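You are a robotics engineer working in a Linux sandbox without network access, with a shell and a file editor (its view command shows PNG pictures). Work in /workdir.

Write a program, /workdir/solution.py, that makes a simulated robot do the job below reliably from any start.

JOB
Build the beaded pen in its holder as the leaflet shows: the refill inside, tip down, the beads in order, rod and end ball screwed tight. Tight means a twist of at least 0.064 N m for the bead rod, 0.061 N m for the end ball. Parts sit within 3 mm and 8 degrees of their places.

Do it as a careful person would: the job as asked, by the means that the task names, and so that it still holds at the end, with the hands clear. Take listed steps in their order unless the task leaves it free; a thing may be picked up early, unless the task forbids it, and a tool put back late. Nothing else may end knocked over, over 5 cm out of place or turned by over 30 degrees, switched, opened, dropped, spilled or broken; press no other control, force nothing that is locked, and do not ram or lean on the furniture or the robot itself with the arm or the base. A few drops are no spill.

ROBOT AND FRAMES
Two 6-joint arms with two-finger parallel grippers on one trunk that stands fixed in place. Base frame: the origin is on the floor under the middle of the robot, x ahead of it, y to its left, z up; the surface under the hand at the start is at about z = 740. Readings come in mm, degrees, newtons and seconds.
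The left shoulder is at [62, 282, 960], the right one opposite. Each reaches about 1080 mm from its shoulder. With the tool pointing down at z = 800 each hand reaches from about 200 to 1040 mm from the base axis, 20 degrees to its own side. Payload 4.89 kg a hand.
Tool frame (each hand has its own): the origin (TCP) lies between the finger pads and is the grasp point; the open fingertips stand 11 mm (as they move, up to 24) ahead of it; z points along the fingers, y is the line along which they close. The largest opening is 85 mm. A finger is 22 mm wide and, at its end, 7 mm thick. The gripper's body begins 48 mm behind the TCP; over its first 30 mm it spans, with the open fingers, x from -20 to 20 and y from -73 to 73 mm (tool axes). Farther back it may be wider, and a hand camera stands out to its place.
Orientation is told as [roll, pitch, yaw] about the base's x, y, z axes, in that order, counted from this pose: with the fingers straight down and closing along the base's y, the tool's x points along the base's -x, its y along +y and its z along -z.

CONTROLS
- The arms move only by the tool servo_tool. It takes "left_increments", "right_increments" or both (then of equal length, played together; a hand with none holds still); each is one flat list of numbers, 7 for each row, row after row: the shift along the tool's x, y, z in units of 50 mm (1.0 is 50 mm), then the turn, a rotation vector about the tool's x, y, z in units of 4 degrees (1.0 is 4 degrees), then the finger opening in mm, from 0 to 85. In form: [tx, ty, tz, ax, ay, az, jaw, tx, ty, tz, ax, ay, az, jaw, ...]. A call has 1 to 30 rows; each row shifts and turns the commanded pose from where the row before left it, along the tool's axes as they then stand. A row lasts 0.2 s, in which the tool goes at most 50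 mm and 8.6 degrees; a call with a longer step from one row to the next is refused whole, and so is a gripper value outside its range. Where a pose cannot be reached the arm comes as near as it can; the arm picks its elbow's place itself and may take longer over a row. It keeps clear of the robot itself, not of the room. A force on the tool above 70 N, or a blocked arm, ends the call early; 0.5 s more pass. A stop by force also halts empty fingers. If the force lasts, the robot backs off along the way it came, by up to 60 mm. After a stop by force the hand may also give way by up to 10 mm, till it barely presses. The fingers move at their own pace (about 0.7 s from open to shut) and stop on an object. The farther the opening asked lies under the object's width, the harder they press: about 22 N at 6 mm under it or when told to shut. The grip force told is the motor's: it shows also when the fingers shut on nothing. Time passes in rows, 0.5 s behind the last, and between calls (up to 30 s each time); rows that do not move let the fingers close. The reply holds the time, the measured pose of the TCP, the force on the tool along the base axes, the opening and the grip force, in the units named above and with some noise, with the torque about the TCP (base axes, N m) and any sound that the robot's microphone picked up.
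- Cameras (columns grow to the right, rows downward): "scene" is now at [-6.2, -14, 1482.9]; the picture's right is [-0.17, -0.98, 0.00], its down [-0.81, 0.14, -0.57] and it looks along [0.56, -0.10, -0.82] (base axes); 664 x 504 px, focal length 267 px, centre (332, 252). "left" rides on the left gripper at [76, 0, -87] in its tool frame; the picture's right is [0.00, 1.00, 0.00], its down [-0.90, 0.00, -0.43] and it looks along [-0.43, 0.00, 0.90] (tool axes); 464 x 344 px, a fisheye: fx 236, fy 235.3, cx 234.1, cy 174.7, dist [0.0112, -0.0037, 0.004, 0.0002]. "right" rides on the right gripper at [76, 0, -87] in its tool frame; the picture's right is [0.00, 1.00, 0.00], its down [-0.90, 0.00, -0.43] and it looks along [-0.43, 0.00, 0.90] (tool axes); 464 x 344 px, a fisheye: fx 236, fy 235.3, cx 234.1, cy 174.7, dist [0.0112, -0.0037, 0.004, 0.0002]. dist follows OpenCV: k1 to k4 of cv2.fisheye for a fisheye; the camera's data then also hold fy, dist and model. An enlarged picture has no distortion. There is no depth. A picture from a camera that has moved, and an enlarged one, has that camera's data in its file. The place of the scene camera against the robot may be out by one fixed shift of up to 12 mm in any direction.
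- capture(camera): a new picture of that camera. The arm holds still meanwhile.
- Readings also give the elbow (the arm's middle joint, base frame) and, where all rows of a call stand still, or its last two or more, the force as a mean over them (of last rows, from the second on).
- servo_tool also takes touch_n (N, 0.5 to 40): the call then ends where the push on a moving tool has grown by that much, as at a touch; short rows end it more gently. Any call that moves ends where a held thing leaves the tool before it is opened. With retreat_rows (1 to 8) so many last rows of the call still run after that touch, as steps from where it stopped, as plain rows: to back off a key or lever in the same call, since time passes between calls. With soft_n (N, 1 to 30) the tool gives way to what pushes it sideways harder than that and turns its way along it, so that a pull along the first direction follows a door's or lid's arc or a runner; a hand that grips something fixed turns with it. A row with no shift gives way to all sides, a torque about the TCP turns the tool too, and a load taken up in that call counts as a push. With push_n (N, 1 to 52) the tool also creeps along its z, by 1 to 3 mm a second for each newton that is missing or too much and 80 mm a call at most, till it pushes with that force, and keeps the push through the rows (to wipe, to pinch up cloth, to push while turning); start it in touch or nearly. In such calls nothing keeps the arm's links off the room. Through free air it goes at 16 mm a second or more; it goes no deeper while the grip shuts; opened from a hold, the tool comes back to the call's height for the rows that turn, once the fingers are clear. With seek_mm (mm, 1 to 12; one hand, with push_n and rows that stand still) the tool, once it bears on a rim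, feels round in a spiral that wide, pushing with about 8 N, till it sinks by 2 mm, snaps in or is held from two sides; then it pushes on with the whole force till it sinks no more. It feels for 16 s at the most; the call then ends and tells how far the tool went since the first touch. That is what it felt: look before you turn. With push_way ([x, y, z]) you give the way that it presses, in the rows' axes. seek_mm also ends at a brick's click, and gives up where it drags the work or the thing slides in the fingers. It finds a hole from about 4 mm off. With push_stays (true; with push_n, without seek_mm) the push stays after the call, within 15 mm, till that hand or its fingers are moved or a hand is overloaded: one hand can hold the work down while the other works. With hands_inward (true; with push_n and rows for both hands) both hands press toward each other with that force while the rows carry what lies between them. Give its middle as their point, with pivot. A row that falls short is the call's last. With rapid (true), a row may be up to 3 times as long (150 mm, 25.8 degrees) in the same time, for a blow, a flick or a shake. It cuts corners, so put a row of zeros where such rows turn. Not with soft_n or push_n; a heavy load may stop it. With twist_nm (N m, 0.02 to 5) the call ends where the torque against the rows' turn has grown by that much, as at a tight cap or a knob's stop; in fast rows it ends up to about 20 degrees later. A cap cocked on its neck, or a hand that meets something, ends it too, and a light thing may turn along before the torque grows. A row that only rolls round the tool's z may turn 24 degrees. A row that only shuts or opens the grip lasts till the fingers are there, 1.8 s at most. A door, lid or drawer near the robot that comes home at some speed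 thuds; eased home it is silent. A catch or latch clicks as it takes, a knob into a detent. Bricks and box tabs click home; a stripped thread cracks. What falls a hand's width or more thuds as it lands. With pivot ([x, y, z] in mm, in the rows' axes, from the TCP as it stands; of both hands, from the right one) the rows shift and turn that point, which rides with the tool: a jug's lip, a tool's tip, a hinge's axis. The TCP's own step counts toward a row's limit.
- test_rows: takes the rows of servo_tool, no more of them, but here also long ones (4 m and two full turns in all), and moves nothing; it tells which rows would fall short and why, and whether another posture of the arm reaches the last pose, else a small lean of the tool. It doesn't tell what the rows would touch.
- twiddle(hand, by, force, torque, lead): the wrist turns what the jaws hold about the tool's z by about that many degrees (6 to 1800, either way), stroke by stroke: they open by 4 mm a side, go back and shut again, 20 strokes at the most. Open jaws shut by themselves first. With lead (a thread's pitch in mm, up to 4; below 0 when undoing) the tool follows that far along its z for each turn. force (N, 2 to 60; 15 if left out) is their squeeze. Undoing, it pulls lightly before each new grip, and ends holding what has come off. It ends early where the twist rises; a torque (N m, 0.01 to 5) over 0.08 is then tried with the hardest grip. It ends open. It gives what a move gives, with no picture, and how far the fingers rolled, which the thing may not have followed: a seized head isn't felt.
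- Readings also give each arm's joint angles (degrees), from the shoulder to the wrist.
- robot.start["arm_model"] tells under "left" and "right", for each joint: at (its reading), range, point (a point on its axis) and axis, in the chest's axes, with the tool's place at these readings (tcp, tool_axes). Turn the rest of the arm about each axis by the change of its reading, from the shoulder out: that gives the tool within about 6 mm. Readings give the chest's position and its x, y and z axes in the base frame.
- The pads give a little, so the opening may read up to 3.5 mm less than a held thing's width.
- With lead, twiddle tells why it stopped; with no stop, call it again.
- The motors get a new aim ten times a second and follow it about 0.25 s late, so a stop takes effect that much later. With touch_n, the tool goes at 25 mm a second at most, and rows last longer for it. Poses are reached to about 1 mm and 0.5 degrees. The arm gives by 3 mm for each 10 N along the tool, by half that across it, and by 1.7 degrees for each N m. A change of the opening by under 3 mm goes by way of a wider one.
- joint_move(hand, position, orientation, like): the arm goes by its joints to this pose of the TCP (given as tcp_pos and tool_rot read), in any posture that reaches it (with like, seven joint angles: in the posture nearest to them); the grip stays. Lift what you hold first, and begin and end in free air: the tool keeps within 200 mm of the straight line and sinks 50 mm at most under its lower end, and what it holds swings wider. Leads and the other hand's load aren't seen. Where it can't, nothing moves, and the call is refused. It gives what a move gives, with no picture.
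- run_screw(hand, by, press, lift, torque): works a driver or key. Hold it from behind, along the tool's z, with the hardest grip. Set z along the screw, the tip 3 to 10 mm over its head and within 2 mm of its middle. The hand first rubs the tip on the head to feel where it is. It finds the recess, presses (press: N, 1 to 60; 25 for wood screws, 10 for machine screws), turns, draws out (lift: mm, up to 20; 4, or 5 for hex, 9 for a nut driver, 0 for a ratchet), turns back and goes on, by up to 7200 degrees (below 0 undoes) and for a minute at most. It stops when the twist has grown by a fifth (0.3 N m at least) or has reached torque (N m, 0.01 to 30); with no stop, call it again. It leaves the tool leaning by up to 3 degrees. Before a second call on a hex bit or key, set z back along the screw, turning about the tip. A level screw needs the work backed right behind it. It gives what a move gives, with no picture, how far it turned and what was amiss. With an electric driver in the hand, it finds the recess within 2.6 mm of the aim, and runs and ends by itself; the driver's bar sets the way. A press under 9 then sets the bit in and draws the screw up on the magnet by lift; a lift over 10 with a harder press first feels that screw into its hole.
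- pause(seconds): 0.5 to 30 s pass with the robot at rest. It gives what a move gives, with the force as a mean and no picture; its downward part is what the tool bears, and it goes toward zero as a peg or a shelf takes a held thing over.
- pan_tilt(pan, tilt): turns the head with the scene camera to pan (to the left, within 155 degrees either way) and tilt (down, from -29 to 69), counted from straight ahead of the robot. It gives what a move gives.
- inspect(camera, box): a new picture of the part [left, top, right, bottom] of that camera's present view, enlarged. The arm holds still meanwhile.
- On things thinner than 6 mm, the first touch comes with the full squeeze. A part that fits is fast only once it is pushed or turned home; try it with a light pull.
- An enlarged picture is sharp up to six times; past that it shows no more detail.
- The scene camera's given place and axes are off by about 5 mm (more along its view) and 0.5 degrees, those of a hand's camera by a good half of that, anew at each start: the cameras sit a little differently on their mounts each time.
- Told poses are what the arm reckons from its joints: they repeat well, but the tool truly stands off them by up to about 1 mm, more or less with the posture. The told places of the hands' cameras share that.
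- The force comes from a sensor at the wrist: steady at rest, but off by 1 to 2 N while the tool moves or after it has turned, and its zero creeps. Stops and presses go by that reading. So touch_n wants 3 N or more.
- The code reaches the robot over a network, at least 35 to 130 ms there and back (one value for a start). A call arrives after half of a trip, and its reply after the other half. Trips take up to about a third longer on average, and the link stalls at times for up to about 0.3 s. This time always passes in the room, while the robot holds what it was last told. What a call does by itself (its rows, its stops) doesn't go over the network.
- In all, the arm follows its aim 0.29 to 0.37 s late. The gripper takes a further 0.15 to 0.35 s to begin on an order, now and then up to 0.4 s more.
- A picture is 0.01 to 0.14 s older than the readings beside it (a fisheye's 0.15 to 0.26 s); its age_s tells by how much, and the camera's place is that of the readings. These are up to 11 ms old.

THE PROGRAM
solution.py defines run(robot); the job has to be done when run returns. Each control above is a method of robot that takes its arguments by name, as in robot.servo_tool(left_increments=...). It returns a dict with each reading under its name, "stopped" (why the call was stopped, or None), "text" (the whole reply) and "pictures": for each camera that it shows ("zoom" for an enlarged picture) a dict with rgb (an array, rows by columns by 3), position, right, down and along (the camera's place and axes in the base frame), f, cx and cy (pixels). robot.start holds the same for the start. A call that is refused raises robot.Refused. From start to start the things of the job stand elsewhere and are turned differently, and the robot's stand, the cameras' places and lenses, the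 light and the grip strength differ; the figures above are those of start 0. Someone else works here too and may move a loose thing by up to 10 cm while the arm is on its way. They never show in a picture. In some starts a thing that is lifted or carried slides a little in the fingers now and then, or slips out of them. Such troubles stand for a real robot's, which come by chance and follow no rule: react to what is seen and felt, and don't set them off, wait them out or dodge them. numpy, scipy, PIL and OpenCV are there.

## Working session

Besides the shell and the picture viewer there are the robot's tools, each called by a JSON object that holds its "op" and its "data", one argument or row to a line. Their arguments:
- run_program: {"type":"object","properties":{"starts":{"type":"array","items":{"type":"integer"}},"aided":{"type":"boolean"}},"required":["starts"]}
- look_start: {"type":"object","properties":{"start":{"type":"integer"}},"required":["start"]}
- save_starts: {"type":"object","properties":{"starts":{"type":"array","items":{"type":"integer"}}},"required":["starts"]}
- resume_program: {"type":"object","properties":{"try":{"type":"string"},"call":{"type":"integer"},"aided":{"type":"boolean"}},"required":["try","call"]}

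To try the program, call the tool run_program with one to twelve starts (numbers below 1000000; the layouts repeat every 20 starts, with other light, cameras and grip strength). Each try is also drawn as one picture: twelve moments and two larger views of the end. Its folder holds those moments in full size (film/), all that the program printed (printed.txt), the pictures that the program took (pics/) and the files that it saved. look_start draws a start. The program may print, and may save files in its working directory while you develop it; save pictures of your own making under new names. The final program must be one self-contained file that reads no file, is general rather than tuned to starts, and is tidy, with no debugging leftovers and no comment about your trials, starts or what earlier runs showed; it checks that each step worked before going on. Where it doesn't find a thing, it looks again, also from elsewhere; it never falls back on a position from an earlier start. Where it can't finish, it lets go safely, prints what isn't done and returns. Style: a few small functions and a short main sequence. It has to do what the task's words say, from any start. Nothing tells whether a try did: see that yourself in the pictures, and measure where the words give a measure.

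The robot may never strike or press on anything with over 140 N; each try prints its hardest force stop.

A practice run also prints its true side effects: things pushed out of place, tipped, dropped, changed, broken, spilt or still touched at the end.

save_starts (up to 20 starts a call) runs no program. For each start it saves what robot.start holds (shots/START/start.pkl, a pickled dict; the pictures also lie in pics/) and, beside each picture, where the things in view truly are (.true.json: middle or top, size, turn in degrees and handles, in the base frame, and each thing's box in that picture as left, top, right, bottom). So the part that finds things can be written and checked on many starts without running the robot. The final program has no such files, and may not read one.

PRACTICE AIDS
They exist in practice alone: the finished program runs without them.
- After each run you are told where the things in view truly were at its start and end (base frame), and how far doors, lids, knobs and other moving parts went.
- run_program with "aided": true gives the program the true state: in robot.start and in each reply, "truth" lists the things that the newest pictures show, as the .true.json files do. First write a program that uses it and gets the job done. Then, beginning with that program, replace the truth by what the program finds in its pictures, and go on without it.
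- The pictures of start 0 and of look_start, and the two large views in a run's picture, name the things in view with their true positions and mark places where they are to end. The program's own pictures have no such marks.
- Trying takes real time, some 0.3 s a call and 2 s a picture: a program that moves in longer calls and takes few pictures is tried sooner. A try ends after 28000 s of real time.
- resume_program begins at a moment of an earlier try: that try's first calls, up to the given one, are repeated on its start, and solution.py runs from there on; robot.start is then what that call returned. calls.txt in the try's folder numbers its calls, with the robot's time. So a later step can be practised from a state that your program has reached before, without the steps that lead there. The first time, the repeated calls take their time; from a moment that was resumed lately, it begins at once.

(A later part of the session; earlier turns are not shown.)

```bash
cd /workdir && cat dev/build.sh && wc -l dev/src/*.py && cat dev/log.sh
```

```text
#!/bin/bash
cd /workdir
if [ "$1" = final ]; then cat dev/src/*.py > solution.py; else cat dev/src/*.py dev/debug.py $1 > solution.py; fi
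python -c "import ast;ast.parse(open('solution.py').read())" && python -c "import solution" && wc -l solution.py
   83 dev/src/a_geom.py
   74 dev/src/b_shapes.py
  145 dev/src/c_view.py
   81 dev/src/d_colour.py
  129 dev/src/e_hand.py
  256 dev/src/f_bench.py
  266 dev/src/g_steps.py
 1034 total
#!/bin/bash
# short digest of runs: dev/log.sh 016
for d in /workdir/runs/$1_start*; do echo "== $(basename $d)"; grep -E "TROUBLE|REACH|Not done|END|Trace|Error|False|put_back|survey [a-z]|cannot|RISE.*None|    ! " $d/log.txt | grep -v "TOUCH" | cut -c1-${2:-170}; done
```

```bash
cd /workdir && cat dev/src/a_geom.py dev/src/b_shapes.py dev/src/c_view.py
```

```text
"""Build the beaded pen in its holder with the right hand.

The head camera finds the parts by colour. The hand camera, calibrated on the holder, then fits
each part's outline on the table, in the fingers and on the pen. Units: mm, degrees, newtons.
"""
from contextlib import suppress
from dataclasses import dataclass, replace
from heapq import heapify, heappop, heappush
from itertools import combinations, islice, product, takewhile

import cv2
import numpy as np
from numpy.linalg import inv, norm
from scipy.optimize import least_squares
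from scipy.spatial.transform import Rotation

TABLE = 740.0
UP = np.array([0.0, 0.0, 1.0])
FINGERTIP = 24.4                      # how far the nearly shut fingertips stand ahead of the TCP
LENS = np.array([76.4, 0.0, -86.4])   # the hand camera's place in the tool frame
RIGHT_SHOULDER = np.array([60.0, -420.0, 960.0])
RNG = np.random.default_rng(0)


class Trouble(Exception):
    """A step did not work out."""


# ---------------------------------------------------------------- poses (4 x 4 matrices)

def pose(place=(0, 0, 0), turn=(0, 0, 0)):
    """A pose from a place and a rotation vector in degrees."""
    out = np.eye(4)
    out[:3, :3] = Rotation.from_rotvec(np.array(turn, float), degrees=True).as_matrix()
    out[:3, 3] = place
    return out


def turn_of(frame):
    return Rotation.from_matrix(frame[:3, :3]).as_rotvec(degrees=True)


def apply(frame, points):
    return np.asarray(points, float) @ frame[:3, :3].T + frame[:3, 3]


def unit(v):
    return v / (norm(v, axis=-1, keepdims=True) + 1e-12)


def heading(v):
    return np.degrees(np.arctan2(v[1], v[0]))


def angle(a, b):
    return np.degrees(np.arccos(np.clip(unit(a) @ unit(b), -1, 1)))


def swing(a, b):
    """The shortest rotation that takes direction a to direction b."""
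    axis = np.cross(a, b)
    return pose(turn=(unit(axis) if norm(axis) > 1e-9 else np.array([1.0, 0, 0])) * angle(a, b))


def aim(yaw, pitch=0.0):
    """The tool's orientation: fingers down, then pitched so that the camera rises."""
    return pose(turn=(0, 0, yaw)) @ pose(turn=(0, 180, 0)) @ pose(turn=(0, pitch, 0))


def pin(frame, own, place):
    """The frame shifted so that its own point lies at the place."""
    return pose(np.asarray(place, float) - apply(frame, own)) @ frame


def at_height(ray, z):
    start, way = ray
    return start + way * (z - start[2]) / way[2]


def raised(frame, height):
    return pose(UP * height) @ frame


# ---------------------------------------------------------------- the parts' shapes

@dataclass(eq=False)
class Shape:
    """A round or six-sided thing, with z along its axis from its foot."""
    body: list               # (z, radius) of the solid, for what it hides
    rings: list = ()         # (z, radius) of circular edges
    tubes: list = ()         # (z0, z1, radius)
    balls: list = ()         # (z, radius)
    lines: list = ()         # (start, end) of straight edges
    middle: float = 0.0      # the height about which a fit turns it

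    def edges(self, eye):
        """The outline as seen from the eye: points, tangents and whether they turn with it."""
        around = np.linspace(0, 2 * np.pi, 49)[:, None]
        across = unit(np.cross(UP, eye + [1e-6, 0, 0]))
        curves = [(r * np.c_[np.cos(around), np.sin(around), 0 * around] + z * UP, 1) for z, r in self.rings]
        curves += [(np.linspace(a, b, 3 + int(norm(np.subtract(a, b)) / 1.5)), 1) for a, b in self.lines]
        for z0, z1, r in self.tubes:
            lean = min(r / np.hypot(*eye[:2]), 1.0)
            for side in (-1, 1):
                foot = r * (side * np.sqrt(1 - lean ** 2) * across + lean * np.cross(across, UP))
                curves.append((foot + np.linspace(z0, z1, 4 + int((z1 - z0) / 1.5))[:, None] * UP, 1))
        for z, r in self.balls:
            seen = (eye - z * UP) / r
            k, fine = 1 / (seen @ seen), np.linspace(0, 2 * np.pi, 97)[:, None]
            rim = np.cos(fine) * across + np.sin(fine) * np.cross(unit(seen), across)
            curves.append(((seen * k + np.sqrt(1 - k) * rim) * r + z * UP, 0))
        return (np.vstack([(c[1:] + c[:-1]) / 2 for c, _ in curves]),
                np.vstack([unit(np.diff(c, axis=0)) for c, _ in curves]),
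                np.concatenate([np.full(len(c) - 1, rigid, bool) for c, rigid in curves]))

    def hides(self, points):
        z, r = np.array(self.body, float).T
        return np.hypot(points[..., 0], points[..., 1]) < np.interp(points[..., 2], z, r, 0, 0) - 0.25


def hexagon(z, flat):
    corners = [apply(pose(UP * z, UP * a), (flat * 1.1547, 0, 0)) for a in range(30, 391, 60)]
    return list(zip(corners, corners[1:]))


def sphere(z, r, low, high):
    return [(h, np.sqrt(max(r * r - (h - z) ** 2, 0))) for h in np.linspace(low, high, 25)]


def upon(shape, height, others):
    """A shape at a height on the pen's axis, partly hidden by the other (shape, height) pairs."""
    zs = np.arange(-60, 130, 0.25)
    radii = [np.interp(zs + height - up, *np.array(s.body, float).T, 0, 0) for s, up in others + [(shape, height)]]
    return replace(shape, body=list(zip(zs, np.max(radii, 0))))


POST = Shape([(8, 17), (53.7, 17)], rings=[(53.7, 16.75)], lines=hexagon(53.7, 6.9), middle=53.7)
PLATE = Shape([(0, 17), (54, 17)], middle=8, lines=[
    ((-42, 28, 8), (42, 28, 8)), ((-42, -28, 8), (42, -28, 8)),
    ((51, -20, 8), (51, 20, 8)), ((-51, -20, 8), (-51, 20, 8))])
BARREL = Shape([(0, 2.5), (17, 6.5), (71.4, 6.5), (71.5, 5), (78.4, 5)],
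               rings=[(78.5, 3.5), (78.5, 4.3), (71.5, 5)], middle=60,
               lines=hexagon(71.3, 6.45) + hexagon(17, 6.45)
               + [(a, a + 54 * UP) for a, _ in hexagon(17, 6.42)])
REFILL = Shape([(0, 0.8), (7.9, 1.6), (8, 2.8), (77.4, 2.8)], rings=[(8, 2.8), (67.8, 2.8), (77.5, 2.75)],
               tubes=[(8, 77, 2.8), (0.5, 5, 1.0)], middle=66)
ROD = Shape([(0, 6.7), (24.5, 6.9), (25.4, 5.8), (25.5, 1.5), (86.8, 1.5), (87.7, 0.6)],
            rings=[(0, 6.7), (25.5, 5.8), (24.5, 6.9), (25.5, 1.5), (87.8, 0.66), (86.8, 1.5)],
            tubes=[(0, 21, 6.7), (26, 86.8, 1.5)], middle=60)
ROUND = Shape(sphere(7.35, 8.1, 0, 14.5), rings=[(0, 2.7), (14.6, 2.7)], balls=[(7.35, 8.16)], middle=7.35)
DOTTED = Shape([(0, 8), (2.3, 9.55), (13.9, 9.55), (16.1, 8)],
               rings=[(16.2, 8), (16.2, 2.65), (0, 8), (0, 2.65), (2.3, 9.55), (13.9, 9.55)],
               tubes=[(2.3, 13.9, 9.55)], middle=8.1)
SPACER = Shape([(0, 5.5), (1.2, 6.6), (4.8, 6.6), (5.9, 5.5)],
               rings=[(6, 5.53), (6, 2.7), (0, 5.53), (0, 2.7), (1.2, 6.6), (4.8, 6.6)], middle=3)
BALL = Shape(sphere(5.4, 6.5, 0.1, 11.9), rings=[(0, 2.7)], balls=[(5.4, 6.5)], middle=5.4)

# ---------------------------------------------------------------- pictures and outline fits

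def camera_of(picture):
    camera = pose(picture["position"])
    camera[:3, :3] = np.column_stack([picture[k] for k in ("right", "down", "along")])
    return camera


class View:
    """An enlarged picture with its camera; tool and jaw say where the fingers were."""

    def __init__(self, picture, fix=np.eye(4), tool=None, jaw=85.0):
        self.told = camera_of(picture)
        self.camera, self.tool, self.jaw = self.told @ fix, tool, jaw
        self.rgb = np.asarray(picture["rgb"], np.float32)
        self.f, self.centre = picture["f"], np.array([picture["cx"], picture["cy"]]) - 0.5
        self.fields = {}

    @property
    def eye(self):
        return self.camera[:3, 3]

    def pixels(self, points):
        seen = (points - self.eye) @ self.camera[:3, :3]
        return self.centre + self.f * seen[..., :2] / np.maximum(seen[..., 2:], 1)

    def sample(self, image, points):
        """The image's values where a 2-D array of points shows; 0 outside the picture."""
        return cv2.remap(image, self.pixels(points).astype(np.float32), None, cv2.INTER_LINEAR)

    def shows(self, points):
        """Which of the points lie in the picture and not behind a finger."""
        uv = self.pixels(points)
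        shown = ((uv > 3) & (uv < np.array(self.rgb.shape[1::-1]) - 4)).all(-1)
        if self.tool is not None:
            way = apply(inv(self.tool), sight_lines(points, self.eye, np.arange(0.5, 150, 3)))
            finger = (abs(way[..., 0]) < 12) & (way[..., 2] < FINGERTIP + 0.5)
            shown &= ~(finger & (abs(way[..., 1]) > self.jaw / 2 - 0.2)).any(-1)
        return shown

    def edge_field(self, blur):
        """The picture's thinned edges as (cos, sin) of twice their direction, blurred."""
        if 0 not in self.fields:
            smooth = cv2.GaussianBlur(self.rgb, (0, 0), 1.5)
            gy, gx = np.gradient(smooth, axis=(0, 1))
            field = np.dstack([(gx * gx - gy * gy).sum(2), 2 * (gx * gy).sum(2)])
            power = norm(field, axis=2)
            half = np.arctan2(field[..., 1], field[..., 0]) / 2
            grid = np.dstack(np.mgrid[:power.shape[0], :power.shape[1]][::-1]).astype(np.float32)
            step = np.dstack([np.cos(half), np.sin(half)])
            crest = np.all([power >= cv2.remap(power, grid + s * step, None, cv2.INTER_LINEAR) for s in (-1, 1)], 0)
            floor = 1.0 + 8 * np.median(power)
            self.fields[0] = field * (crest / (power + floor))[..., None]
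        if blur not in self.fields:
            self.fields[blur] = cv2.GaussianBlur(self.fields[0], (0, 0), blur) * np.float32(2.5 * blur)
        return self.fields[blur]


def sight_lines(points, eye, steps):
    return points[:, None] + unit(eye - points)[:, None] * steps[:, None]


def outline(view, shape, frame, floor=-np.inf):
    """The visible outline of a shape: points, their doubled normals in the picture, rigidity."""
    eye = apply(inv(frame), view.eye)
    own, tangents, rigid = shape.edges(eye)
    points = apply(frame, own)
    keep = ~shape.hides(sight_lines(own, eye, np.geomspace(0.3, 90, 45))).any(1)
    keep &= view.shows(points) & (points[:, 2] > floor)
    du, dv = unit(view.pixels(points + 0.1 * tangents @ frame[:3, :3].T) - view.pixels(points)).T
    return points[keep], np.c_[dv * dv - du * du, -2 * du * dv][keep], rigid[keep]


def climb(score, reach, count, rounds):
    """The best six numbers within the reach, by a random search that breeds its best."""
    tries = np.vstack([np.zeros(6), RNG.uniform(-1, 1, (count, 6)) * reach])
    for n in range(rounds):
        best = tries[np.argsort(-score(tries))[:40]]
        a, b, c = best[RNG.integers(40, size=(3, 300))]
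        young = a + 0.6 * (b - c) + RNG.normal(size=a.shape) * reach * 0.15 * 0.7 ** n
        tries = np.vstack([best, young.clip(-reach, reach)])
    return tries[0]


def locate(views, shape, guess, reach, axes=np.eye(4), floor=-np.inf):
    """Fit a shape's outline to the views; returns its pose and the share of the outline found.

    reach bounds the shifts (mm) and turns (degrees) from the guess, along the given axes.
    """
    reach, axes = np.array(reach, float), axes[:3, :3]
    frame, total, match = guess, np.zeros(6), 0.0
    for blur, span, count in ((4.0, reach, 4000), (2.0, np.minimum(reach, [1.5] * 3 + [5] * 3), 600),
                              (1.2, np.minimum(reach, [0.4] * 3 + [2] * 3), 300)):
        pivot = apply(frame, UP * shape.middle)
        seen = [(view, *outline(view, shape, frame, floor)) for view in views]
        seen = [s for s in seen if len(s[1])]
        size = sum(len(s[1]) for s in seen)
        if size < 15:
            return guess, 0.0

        def found(steps):
            turns = Rotation.from_rotvec(steps[:, 3:] @ axes.T, degrees=True).as_matrix()
            rows = []
            for view, points, normals, rigid in seen:
                moved = np.where(rigid[:, None], (points - pivot) @ turns.transpose(0, 2, 1) + pivot, points)
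                field = view.sample(view.edge_field(blur), moved + (steps[:, :3] @ axes.T)[:, None])
                rows.append((field * normals).sum(2).clip(-0.2, 1.0))
            return np.hstack(rows)

        def score(steps):
            return found(steps).mean(1) - 0.02 * (((total + steps) / (reach + 1e-9)) ** 2).sum(1)

        step = climb(score, span, count, 12)
        total += step
        match = (found(step[None]) > 0.3).mean()
        frame = pose(pivot + axes @ step[:3], axes @ step[3:]) @ pose(-pivot) @ frame
    return frame, match


def best_fit(views, shape, guesses, reach, **options):
    return max((locate(views, shape, guess, reach, **options) for guess in guesses), key=lambda fit: fit[1])


def spun(frame):
    """Starting poses for the fit of a six-sided thing whose turn is not known."""
    return [frame @ pose(turn=UP * turn) for turn in (0, 20, 40)]


def bore(views, frame, shape):
    """The pose of a round part, turned to where its hole shows best, and how well it shows."""
    centre = apply(frame, UP * shape.middle)
    ways = unit(RNG.normal(size=(20000, 3)))
    first = unit(np.cross(ways, [0.1, 0.2, 1]))[:, None]
    around = np.linspace(0, 2 * np.pi, 24, endpoint=False)[:, None]
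    spokes = np.cos(around) * first + np.sin(around) * np.cross(ways[:, None], first)
    score = np.zeros(len(ways))
    for view, (z, r) in product(views, shape.rings):
        inner, rim, outer = (centre + ways[:, None] * (z - shape.middle) + k * r * spokes for k in (0.45, 1, 1.3))
        du, dv = unit(np.gradient(view.pixels(rim), axis=1)).transpose(2, 0, 1)
        edge = (view.sample(view.edge_field(2.0), rim) * np.dstack([dv * dv - du * du, -2 * du * dv])).sum(2)
        light = np.log(view.rgb.mean(2) + 8)
        dark = np.percentile(view.sample(light, outer), 30, axis=1) - np.median(view.sample(light, inner), axis=1)
        facing = np.sign(z - shape.middle) * ways @ unit(view.eye - centre)
        score += (edge.clip(-0.2, 0.7).mean(1) + dark.clip(-0.3, 0.4) - 0.2) * np.interp(facing, [0.3, 0.55], [0, 1])
    return pin(swing(UP, ways[score.argmax()]), UP * shape.middle, centre), score.max()
```

```bash
cd /workdir && cat dev/src/d_colour.py dev/src/e_hand.py
```

```text
# ---------------------------------------------------------------- finding things by colour

PALETTE = {          # log red/green, log blue/green and log green, each against the table's wood
    "wood": (0, 0, 0), "shade": (0, 0, -0.5), "slate": (-0.21, 0.42, -0.6), "dark": (-0.15, 0.35, -2),
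    "white": (-0.12, 0.31, 0.15), "grey": (-0.12, 0.28, -0.2), "brown": (0.19, 0.08, -1.2),
    "brass": (0.2, -0.6, -0.6), "gold": (0.07, -0.3, -0.5), "yellow": (0.02, -0.72, 0),
    "green": (-0.6, -0.2, -0.4), "teal": (-0.5, 0.25, -0.85), "blue": (-0.22, 0.78, -1),
    "pink": (0.27, 0.46, -0.25), "purple": (0.21, 0.98, -0.85)}


def tints(rgb):
    r, g, b = np.moveaxis(np.log(rgb + 4), -1, 0)
    return np.stack([r - g, b - g, g], -1)


class Survey:
    """The table around a place as seen from one eye, as a map of colours at 1 mm a pixel."""

    def __init__(self, views, around):
        self.eye, self.corner = views[0].eye, np.r_[around[:2] - 550, TABLE + 8]
        grid = self.corner + np.dstack([*np.mgrid[:1100, :1100][::-1], np.zeros((1100, 1100))])
        rgb = np.zeros(grid.shape, np.float32)
        for view in views:
            inside = view.sample(np.ones(view.rgb.shape[:2], np.float32), grid) > 0.999
            rgb[inside] = view.sample(view.rgb, grid)[inside]
        tint = tints(cv2.GaussianBlur(rgb, (0, 0), 0.8))
        warm = tint[(tint[..., 0] > 0.03) & (tint[..., 1] < -0.2)]
        if len(warm) < 1000:
            raise Trouble("the table is not in view")
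        self.wood = np.median(warm[warm[:, 2] >= np.median(warm[:, 2])], 0)
        self.labels = np.argmin([np.float32((tint - self.wood - c) ** 2 @ [1.5, 1, 0.1]) for c in PALETTE.values()], 0)
        level = cv2.medianBlur(np.uint8(40 * tint[..., 2]), 25) / 40
        self.labels[(self.mask(["slate"]) > 0) & (tint[..., 2] > level + 0.15)] = list(PALETTE).index("grey")

    def mask(self, colours):
        return np.uint8(np.isin(self.labels, [list(PALETTE).index(c) for c in colours]))

    def patches(self, colours, area):
        """Patches of about that area that are not drawn on paper: (misfit, their table points)."""
        mask = cv2.morphologyEx(self.mask(colours), cv2.MORPH_CLOSE, np.ones((3, 3)))
        mask = cv2.morphologyEx(mask, cv2.MORPH_OPEN, np.ones((4, 4) if area > 100 else (2, 2)))
        _, numbers, boxes, _ = cv2.connectedComponentsWithStats(mask)
        paper, table, found = self.mask(["white", "grey"]), self.mask(["wood", "slate"]), []
        for n, (x, y, w, h, size) in enumerate(boxes):
            window = np.s_[max(y - 12, 0):y + h + 12, max(x - 12, 0):x + w + 12]
            if n and area / 6 < size < area * 5:
                own = numbers[window] == n
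                if paper[window][~own].mean() < 0.4:
                    points = np.argwhere(own)[:, ::-1] + [window[1].start, window[0].start] + self.corner[:2]
                    found.append((abs(np.log(size / area)) + 1 - table[window][~own].mean(), points))
        return sorted(found, key=lambda patch: patch[0])

    def ray(self, points):
        """The line of sight through the middle of a patch."""
        return self.eye, np.r_[points.mean(0), self.corner[2]] - self.eye

    def window(self, point, half):
        """The square of the map in which a point shows."""
        x, y = (at_height((self.eye, point - self.eye), self.corner[2]) - self.corner)[:2].astype(int).clip(half, 1090)
        return np.s_[y - half:y + half, x - half:x + half]

    def erase(self, point):
        self.labels[self.window(point, 12)] = list(PALETTE).index("dark")

    def leaflet(self, holder):
        """The foot of the leaflet (x along it, y away from the holder) and how much of it shows."""
        paper = cv2.morphologyEx(self.mask(["white", "grey"]), cv2.MORPH_OPEN, np.ones((7, 7)))
        rim = paper & cv2.dilate(self.mask(["wood", "shade"]), np.ones((7, 7)))
        points = np.argwhere(rim)[:, ::-1] + self.corner[:2] - holder[:2]
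        points = np.c_[points, 0 * points[:, 0]][norm(points, axis=1) < 380]
        frames = [pose(turn=UP * a) for a in np.arange(-180, 10, 1.0)]
        counts = np.array([np.histogram(points @ f[:3, 1], np.arange(60, 260, 4))[0] for f in frames])
        turn, step = np.unravel_index(counts.argmax(), counts.shape)
        if counts.max() < 150:
            raise Trouble("the leaflet is not in view")
        along, away = (points @ frames[turn][:3, :2]).T
        along = np.sort(along[abs(away - 62 - 4 * step) < 4])
        ends = max(np.split(along, np.flatnonzero(np.diff(along) > 60) + 1), key=len)[[0, -1]]
        return pose(holder) @ frames[turn] @ pose((ends.mean(), 60 + 4 * step, 0)), ends[1] - ends[0]


# ---------------------------------------------------------------- the arm

def yaw_of(tool):
    """The tool's yaw, in the range that the right wrist passes without meeting its stop."""
    middle = heading(tool[:3, 3] - RIGHT_SHOULDER) - 12
    return (heading(tool[:3, 1]) - 90 - middle + 180) % 360 - 180 + middle


def path(start, goal, stride=45.0):
    """Poses from start to goal, each a row's length from the last; start itself is left out."""
    spin = yaw_of(goal) - yaw_of(start)
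    rest = turn_of(inv(start) @ pose(turn=-UP * spin) @ goal)
    shift = goal[:3, 3] - start[:3, 3]
    count = 1 + int(max(norm(shift) / stride, (abs(spin) + norm(rest)) / 8))
    return [pin(pose(turn=UP * spin * t) @ start @ pose(turn=rest * t), (0, 0, 0), start[:3, 3] + shift * t)
            for t in np.arange(1, count + 1) / count]


class Hand:
    """One arm: goal is the pose its tool was last told, tool the one it reads."""

    def __init__(self, robot, side):
        self.robot, self.side, self.jaw, self.fix = robot, side, 85.0, np.eye(4)
        self.offset = np.zeros(3)         # from the tool's readings to where its camera puts it
        self.read(robot.start)
        self.lens = robot.start["pictures"][side]
        self.mount = pin(inv(self.tool) @ camera_of(self.lens), (0, 0, 0), LENS)

    def read(self, reply):
        turn = Rotation.from_euler("xyz", reply[f"{self.side}_tool_rot"], degrees=True).as_rotvec(degrees=True)
        self.goal = self.tool = pose(self.offset + reply[f"{self.side}_tcp_pos"], turn) @ aim(0)
        self.width = reply[f"{self.side}_gripper_width"]
        return reply["stopped"]

    def rows(self, poses):
        steps = [inv(a) @ b for a, b in zip([self.goal] + poses, poses)]
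        return {f"{self.side}_increments": [float(v) for s in steps for v in (*s[:3, 3] / 50, *turn_of(s) / 4, self.jaw)]}

    def way(self, goals, stride=45.0):
        """The poses, a row apart, that lead from the present one through the goals."""
        poses = [self.goal]
        for goal in goals:
            poses += path(poses[-1], goal, stride)
        return poses

    def can(self, *goals):
        """Whether the arm can pass through the goals."""
        poses = self.way(goals)
        return "short" not in self.robot.test_rows(**self.rows(poses[:0:-1 - len(poses) // 30][::-1]))["text"]

    def move(self, *goals, jaw=None, stride=45.0, rest=1, **options):
        """Pass through the goals and rest for some rows; returns why it stopped short, or None."""
        self.jaw = self.jaw if jaw is None else jaw
        poses = self.way(goals, stride)
        poses = poses[1:] + poses[-1:] * rest
        for n in range(0, len(poses), 30):
            rows = poses[n:n + 30]
            if stopped := self.read(self.robot.servo_tool(**self.rows(rows), **options)):
                return stopped
            miss = inv(self.tool) @ rows[-1]
            if norm(miss[:3, 3]) > 4 or norm(turn_of(miss)) > 3:
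                return "the arm fell short"
            if norm(miss[:3, 3]) < 0.8 and norm(turn_of(miss)) < 0.4:
                self.goal = rows[-1]
            elif poses[n + 30:]:
                return self.move(*poses[n + 30:], rest=0, **options)
        return None

    def reach(self, *goals, **options):
        """Like move, but it must arrive."""
        if stopped := self.move(*goals, **options):
            raise Trouble(stopped)

    def look(self, point, radius):
        """An enlarged picture of what lies within the radius of a point."""
        x, y, z = seen = apply(inv(self.tool @ self.mount @ self.fix), point)
        off = np.arctan2(np.hypot(x, y), z)
        bent = off * (1 + np.dot(self.lens["dist"], off ** np.array([2, 4, 6, 8])))
        middle = np.array([self.lens["cx"], self.lens["cy"]]) + self.lens["f"] * bent * unit(np.array([x, y]))
        half = int(np.clip(self.lens["f"] * radius / norm(seen), 38, 120))
        middle = middle.clip(half, np.array(self.lens["rgb"].shape[1::-1]) - half).astype(int)
        reply = self.robot.inspect(camera=self.side, box=[int(v) for v in (*middle - half, *middle + half)])
        picture = reply["pictures"]["zoom"]
        change = picture["position"] - apply(self.tool, LENS)
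        self.offset, self.tool, self.goal = self.offset + change, pose(change) @ self.tool, pose(change) @ self.goal
        return View(picture, self.fix, self.tool, self.width)


def gripper(jaw):
    """Points on the outside of the fingers, the gripper's body, the wrist and the camera."""
    points = []
    for z, side in product((FINGERTIP, 18, 11, 3, -5, -12, -20, -28, -36, -48, -63, -78), (-1, 1)):
        thick, wide = np.interp(z, [-48, -35, -20, -11, 11, 18], [60, 50, 24, 13, 13, 7]), 11 + 3 * (z < -11) + 6 * (z < -40)
        ys = np.linspace(jaw / 2 * (z > -40), min(jaw / 2 + thick, 73), 3 + int(thick / 7))
        points += product(np.linspace(-wide, wide, 5), side * ys, [z])
    for z, a in product((-78, -110, -142, -175, -210, -250, -290), np.radians(np.arange(0, 360, 15))):
        points.append(np.interp(z, [-210, -142], [60, 42]) * np.array([np.cos(a), np.sin(a), 0]) + UP * z)
    points += product(np.arange(40, 101, 12), np.arange(-24, 25, 12), (-72, -95, -120))
    return np.array(points)


# ---------------------------------------------------------------- what is in the way

def block(frame, top, size=(0, 0), radius=0.0):
    """An upright solid: a rectangle in the frame's xy, widened by a radius, up to a height."""
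    return [*frame[:2, 3], *unit(frame[:2, 0]), size[0] / 2, size[1] / 2, radius, top]


def clearance(blocks, points):
    """How far the points keep from the blocks. Heights are known best, so they count fivefold."""
    x, y, c, s, long, wide, radius, top = np.array(blocks).T
    dx, dy = points[:, :1] - x, points[:, 1:2] - y
    aside = np.hypot((abs(c * dx + s * dy) - long).clip(0), (abs(c * dy - s * dx) - wide).clip(0)) - radius
    return np.maximum(aside - 1e-6, 5 * (points[:, 2:] - top)).min()


def roomiest(options, blocks, points, wanted):
    """The poses of (cost, tool pose) options, best first once crowding is added to the cost."""
    queue = [(cost, n, False, tool) for n, (cost, tool) in enumerate(options)]
    heapify(queue)
    while queue:
        cost, n, judged, tool = heappop(queue)
        if judged:
            yield tool
        elif abs(yaw_of(tool) - heading(tool[:3, 3] - RIGHT_SHOULDER) + 12) < 165:
            room = clearance(blocks, apply(tool, points))
            if room > 0.5:
                heappush(queue, (cost + 6 * max(1 - room / wanted, 0) ** 2, n, True, tool))
```

```bash
cd /workdir && cat dev/src/f_bench.py
```

```text
# ---------------------------------------------------------------- the parts

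@dataclass(eq=False)
class Part:
    """Heights are along the part's own axis, but those of its foot are over the table."""
    name: str
    shape: Shape
    colours: tuple           # those of its patch in a survey, the main one first
    area: float              # of that patch
    mark: float              # the height of that patch
    kept: float              # its foot's height where it is laid out
    hold: float              # the height at which it is gripped
    width: float             # and its width there
    seat: float              # its foot's height in the finished pen
    enter: float             # how far it must overlap what takes it before it may be let go
    screwed: bool = False

    @property
    def length(self):
        return self.shape.body[-1][0]

    @property
    def radius(self):
        return max(r for _, r in self.shape.body)


STEPS = [
    Part("barrel", BARREL, ("teal",), 400, 51, 6, 60, 13, 8, 26),
    Part("refill", REFILL, ("blue",), 35, 74, 6, 66, 5.6, 21, 45),
    Part("bead rod", ROD, ("brass", "gold"), 220, 18, 6, 60, 3, 80.2, 2.5, screwed=True),
    Part("pink bead", ROUND, ("pink",), 200, 7.35, 0, 7.35, 16.2, 105.4, 12),
    Part("first spacer", SPACER, ("gold", "brass", "yellow"), 90, 3, 14, 3, 13.1, 120.2, 8),
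    Part("dotted bead", DOTTED, ("white", "grey"), 250, 11, 0, 8.1, 19, 126.1, 12),
    Part("second spacer", SPACER, ("gold", "brass", "yellow"), 90, 3, 14, 3, 13.1, 142.1, 8),
    Part("yellow bead", ROUND, ("yellow", "brass"), 200, 7.35, 0, 7.35, 16.2, 148.1, 10),
    Part("end ball", BALL, ("grey", "white"), 35, 5.4, 14, 5.4, 13, 161.9, 1, screwed=True)]
SLOTS = {BARREL: -46.0, REFILL: 0.0, ROD: 47.0}          # their places along the rack


# ---------------------------------------------------------------- the workplace

class Bench:
    """What is known of the table and the pen, with the hand that works there."""

    def __init__(self, robot):
        self.robot, self.hand = robot, Hand(robot, "right")
        self.things, self.slots, self.built, self.surveys = {}, {}, [], 0
        self.holder = self.pen = np.eye(4)
        self.map = self.rack = self.picked = None
        self.table, self.facing = TABLE, 0.0

    @property
    def tall(self):
        """The height of the pen as far as it is built."""
        return max([POST.middle] + [part.seat + part.length for part in self.built])

    def blocks(self, *but):
        """All obstacles but the named ones."""
        pen = [block(pose(apply(self.pen, UP * self.tall)), self.table + self.tall, radius=11)] * bool(self.built)
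        return [b for name, blocks in {**self.things, "pen": pen}.items() if name not in but for b in blocks]

    def route(self, goal, points):
        """Two poses over the tool and the goal, between which the tool's points cross freely."""
        start, blocks = self.hand.goal, self.blocks()
        blocks.append(block(self.holder, self.table + (25 if self.built[2:] else 85), (4000, 4000)))
        for height in np.arange(min(start[2, 3], goal[2, 3]), 1300, 12):
            over = [raised(tool, max(height - tool[2, 3], 0)) for tool in (start, goal)]
            if all(clearance(blocks, apply(tool, points) - 12 * UP) > 15 for tool in path(*over, stride=10)):
                break
        return over

    def go(self, goals, jaw, above=0.0, load=()):
        """Go to, or to a height above, the first goal that the arm can reach; returns that goal."""
        hand, failed = self.hand, []
        points = np.vstack([gripper(max(hand.width, jaw)), *load])
        for goal in takewhile(lambda _: len(failed) < 40, goals):
            if all(norm(goal - other) > 20 or norm(turn_of(inv(goal) @ other)) > 5 for other in failed):
                up, over = self.route(raised(goal, above), points)
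                if hand.can(up, over, goal):
                    if up[2, 3] > hand.goal[2, 3] + 0.1:
                        hand.reach(up, rest=0)
                    hand.reach(over, raised(goal, above), jaw=jaw, rest=2)
                    return goal
                failed.append(goal)
        raise Trouble("the hand cannot get there")

    def views(self, point, radius, near=70):
        """Slanted pictures of a point, each from a side about a right angle from the others."""
        blocks, yaws = self.blocks(), []
        while True:
            options = []
            for yaw, height, slant in product(self.facing + np.arange(-180, 180, 15), near + np.arange(0, 161, 40), (42, 28)):
                tool = pin(aim(yaw), (76 - (87 + height) * np.tan(np.radians(slant)), 0, height), point)
                sight = sight_lines(point[None], apply(tool, LENS), np.arange(16, 200, 6))[0]
                apart = min((abs((yaw - other + 180) % 360 - 180) for other in yaws), default=90)
                options.append((abs(apart - 90) / 20 + abs(yaw - self.facing) / 150 + (height - near) / 80
                                + (slant < 30) + 4 * (clearance(blocks, sight) < 3), tool))
            yaws.append(yaw_of(self.go(roomiest(options, blocks, gripper(70), 30), jaw=70)))
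            yield self.hand.look(point, radius)

    def shows(self, views, point, part):
        """Whether the part's colour shows at the point in one of the views."""
        for view in views:
            spread = RNG.uniform(-1, 1, (1, 200, 2)) @ view.camera[:3, :2].T * min(part.radius * 0.65, 5)
            tint = np.median(tints(view.sample(view.rgb, point + spread)[0]), 0) - self.map.wood
            grey = np.array(PALETTE["grey"][:2])
            if any(norm(tint[:2] - grey - depth * (PALETTE[colour][:2] - grey)) < 0.28
                   for colour, depth in product(part.colours, (1, 1.25, 1.5, 2))):
                return True
        return False


def head_survey(robot, around):
    """A survey through the head camera, from four enlarged pictures."""
    tiles = [robot.inspect(camera="scene", box=[x, y, x + 200, y + 150]) for x, y in product((137, 327), (107, 247))]
    return Survey([View(tile["pictures"]["zoom"]) for tile in tiles], around)


def survey(bench):
    """Map the table through the hand camera, each time from another place."""
    hand, centre = bench.hand, bench.holder[:3, 3]
    turn, aside = [(0, 0), (35, 130), (-35, -130), (90, 0), (-90, 0)][bench.surveys % 5]
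    bench.surveys += 1
    frame = pose(centre, UP * bench.facing)
    bench.go([pin(aim(bench.facing + turn, 6), LENS, apply(frame, (-70, aside, 470 - back / 2)) - (back, back, 0))
              for back in (0, 50, 100)], jaw=85)
    frame = pose(apply(frame, (-40, aside, 0)), UP * (bench.facing + turn))
    bench.map = Survey([hand.look(apply(frame, (0, y, 0)), 200) for y in (-330, 330, 0)], centre)
    note_things(bench)


def note_leaflet(bench, foot, length):
    """Note the leaflet, which leans back, and keep away from what is behind it or far beside it."""
    size = (450 + abs(420 - length), 200)
    bench.things["leaflet"] = [block(foot @ pose((0, 100 + 9 * n, 0)), TABLE + 25 * (n + 1), size) for n in range(11)]
    bench.things["beyond"] = [block(foot @ pose((x, y, 0)), TABLE + top, (long, 200))
                              for x, y, top, long in ((0, 320, 1000, 3000), (950, 120, 280, 1000))]


def note_things(bench):
    """Note the leaflet, the bead board, the rack and the loose parts of the last survey."""
    things, seen, table = bench.things, bench.map, bench.table
    with suppress(Trouble):
        foot, length = seen.leaflet(bench.holder[:3, 3])
        if abs(420 - length) < 40:
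            note_leaflet(bench, foot, length)
    for misfit, points in seen.patches(["slate"], 15000)[:1]:
        middle, size, turn = cv2.minAreaRect(np.float32(points))
        if min(size) > 110 and max(size) < 150:
            board = pose((*middle, 0), UP * turn)
            things["board"] = [block(board, table + 8, (138, 138))]
            things["pegs"] = [block(board @ pose((x, y, 0)), table + 29, radius=9) for x, y in product((-48, 0, 48), repeat=2)]
    for part in STEPS[len(bench.built):]:
        for ray in sightings(bench, part)[:part.kept < 10]:
            note_part(bench, part, pose(at_height(ray, table + part.kept + part.mark) - UP * part.mark))


def note_part(bench, part, frame):
    """Note where a part is; two parts that stand in the rack also tell where that is."""
    heights = np.arange(0, part.length + 3, 4)
    bench.things[part.name] = [block(pose(p), p[2] + 2 + r * norm(frame[:2, 2]), radius=r + 0.5) for p, r in zip(
        apply(frame, heights[:, None] * UP), np.interp(heights, *np.array(part.shape.body).T))]
    if part.shape in SLOTS and frame[2, 2] > 0.95:
        bench.slots[SLOTS[part.shape]] = frame[:3, 3]
    for (a, p), (b, q) in combinations(sorted(bench.slots.items()), 2):
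        if abs(norm(q - p) - (b - a)) < 8:
            bench.rack = pose(p, UP * heading(q - p)) @ pose((-a, 0, 0))
            bench.things["rack"] = [block(bench.rack, bench.table + 6, (140, 44)),
                                    block(bench.rack @ pose((-23, 0, 0)), bench.table + 36, (90, 38))]
            break


def sightings(bench, part):
    """Lines of sight to what may be the part in the last survey, the likeliest first."""
    seen, ranked = bench.map, []
    for misfit, points in seen.patches(part.colours, part.area):
        spot = at_height(seen.ray(points), bench.table + part.kept + part.mark)
        sight = sight_lines(spot[None], seen.eye, np.arange(-30, 250, 3))[0]
        on_pen = bench.built and clearance([block(bench.holder, bench.table + bench.tall)], sight[sight[:, 2] > bench.table + 50]) < 10
        on_peg = "pegs" in bench.things and clearance(bench.things["pegs"], spot[None] - UP * 50) < 0
        slender = np.divide(*np.sqrt(np.linalg.eigvalsh(np.cov(points.T)) + 1)[::-1])
        cost = misfit + (norm(spot - bench.holder[:3, 3]) / 250) ** 2 + 1.5 * (part.kept > 10) + 3 * on_peg
        if cost < 6 and not on_pen and clearance(bench.things["leaflet"], spot[None]) > 0:
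            ranked.append((cost + np.log(slender) * (part.length < 20), seen.ray(points)))
    if part.kept > 10:                # metal mirrors the lamp, so a peg is judged by its brightness
        bright = seen.mask(["gold", "brass", "yellow", "wood", "shade", "brown", "white", "grey"])
        for peg in bench.things.get("pegs", ()):
            spot = np.r_[peg[:2], bench.table + part.kept + part.mark]
            if (share := bright[seen.window(spot, 8)].mean()) > 0.12:
                ranked.append((1 - share, (spot, UP)))
    if part.shape in SLOTS and bench.rack is not None:
        ranked.append((2.0, (apply(bench.rack, (SLOTS[part.shape], 0, 0)), UP)))
    return [ray for _, ray in sorted(ranked, key=lambda entry: entry[0])]


def set_up(bench):
    """Park the left arm, find the holder and the leaflet, calibrate the hand camera and survey."""
    robot, hand, left = bench.robot, bench.hand, Hand(bench.robot, "left")
    left.move(raised(left.goal, 1150 - left.goal[2, 3]), pin(aim(0), (0, 0, 0), (110, 720, 1200)))
    hand.reach(raised(hand.goal, 1150 - hand.goal[2, 3]))
    for aside in (None, (380, -560, 1200), (650, -500, 1250)):
        if aside:
            hand.move(pin(aim(0), (0, 0, 0), aside))
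        seen = head_survey(robot, np.array([600.0, 0, 0]))
        for _, points in seen.patches(["brown"], 6000)[:2]:
            spot = at_height(seen.ray(points), TABLE + 18) - UP * 18
            with suppress(Trouble):
                leaflet, length = seen.leaflet(spot)
                note_leaflet(bench, leaflet, length)
                bench.holder, bench.facing = pose(spot), heading(leaflet[:3, 1])
                calibrate(bench)
                note_leaflet(bench, pose(bench.holder[:3, 3] - spot) @ leaflet, length)
                return survey(bench)
    raise Trouble("the holder was not found")


def calibrate(bench):
    """Look at the holder's socket from many sides; that tells its place and the camera's mount."""
    hand, top = bench.hand, UP * POST.middle

    def look(point, yaw, pitch, own, radius):
        options = [(abs(more) / 60, pin(aim(bench.facing + yaw + more, pitch), own, point)) for more in range(-120, 121, 20)]
        bench.go(roomiest(options, bench.blocks(), gripper(85), 20), jaw=85)
        return hand.look(point, radius)

    wide = look(apply(bench.holder, top), 0, 0, (-30, 0, 240), 95)
    post, match = locate([wide], POST, bench.holder, (28, 28, 0, 0, 0, 30))
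    if match < 0.45:
        raise Trouble("that is not the holder")
    seen = []
    for posture in ((0, 0, (0, 0, 150)), (-50, 0, (0, 0, 80)), (-50, 20, (30, 0, 100)), (0, 0, (40, 60, 80)),
                    (0, -20, (0, 0, 90)), (50, 0, (40, -60, 80)), (50, 0, (0, 0, 80))):
        view = look(apply(post, top), *posture, 28)
        frame, match = best_fit([view], POST, spun(post), (8, 8, 0, 0, 0, 12))
        frame, match = locate([view], POST, frame, (3, 3, 4, 0, 0, 8))
        if match > 0.6:
            seen.append((view, view.pixels(apply(frame, top))))
    if len(seen) < 6:
        raise Trouble("the socket does not show well")

    def misses(x):
        for view, _ in seen:
            view.camera = view.told @ pose(x[3:6], x[6:])
        return np.r_[np.ravel([view.pixels(x[:3]) - pixel for view, pixel in seen]), x[3:6] / 3, x[6:] / 0.5,
                     x[2] - TABLE - POST.middle]

    x = least_squares(misses, np.r_[apply(post, top), np.zeros(6)], loss="soft_l1").x
    hand.fix = pose(x[3:6], x[6:])
    bench.holder, _ = best_fit([view for view, _ in seen], POST, spun(pose(x[:3] - top)), (0, 0, 0, 0, 0, 15))
    bench.pen, bench.table = bench.holder, bench.holder[2, 3]
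    wide.camera = wide.told @ hand.fix
    plate, _ = locate([wide], PLATE, pose(x[:3] - top, UP * (bench.facing + 90)), (1, 1, 0, 0, 0, 35))
    bench.things["table"] = [block(plate, bench.table, (4000, 4000)), block(plate, bench.table + 8.5, (102, 56))]
    bench.things["post"] = [block(plate, x[2], radius=17)]
```

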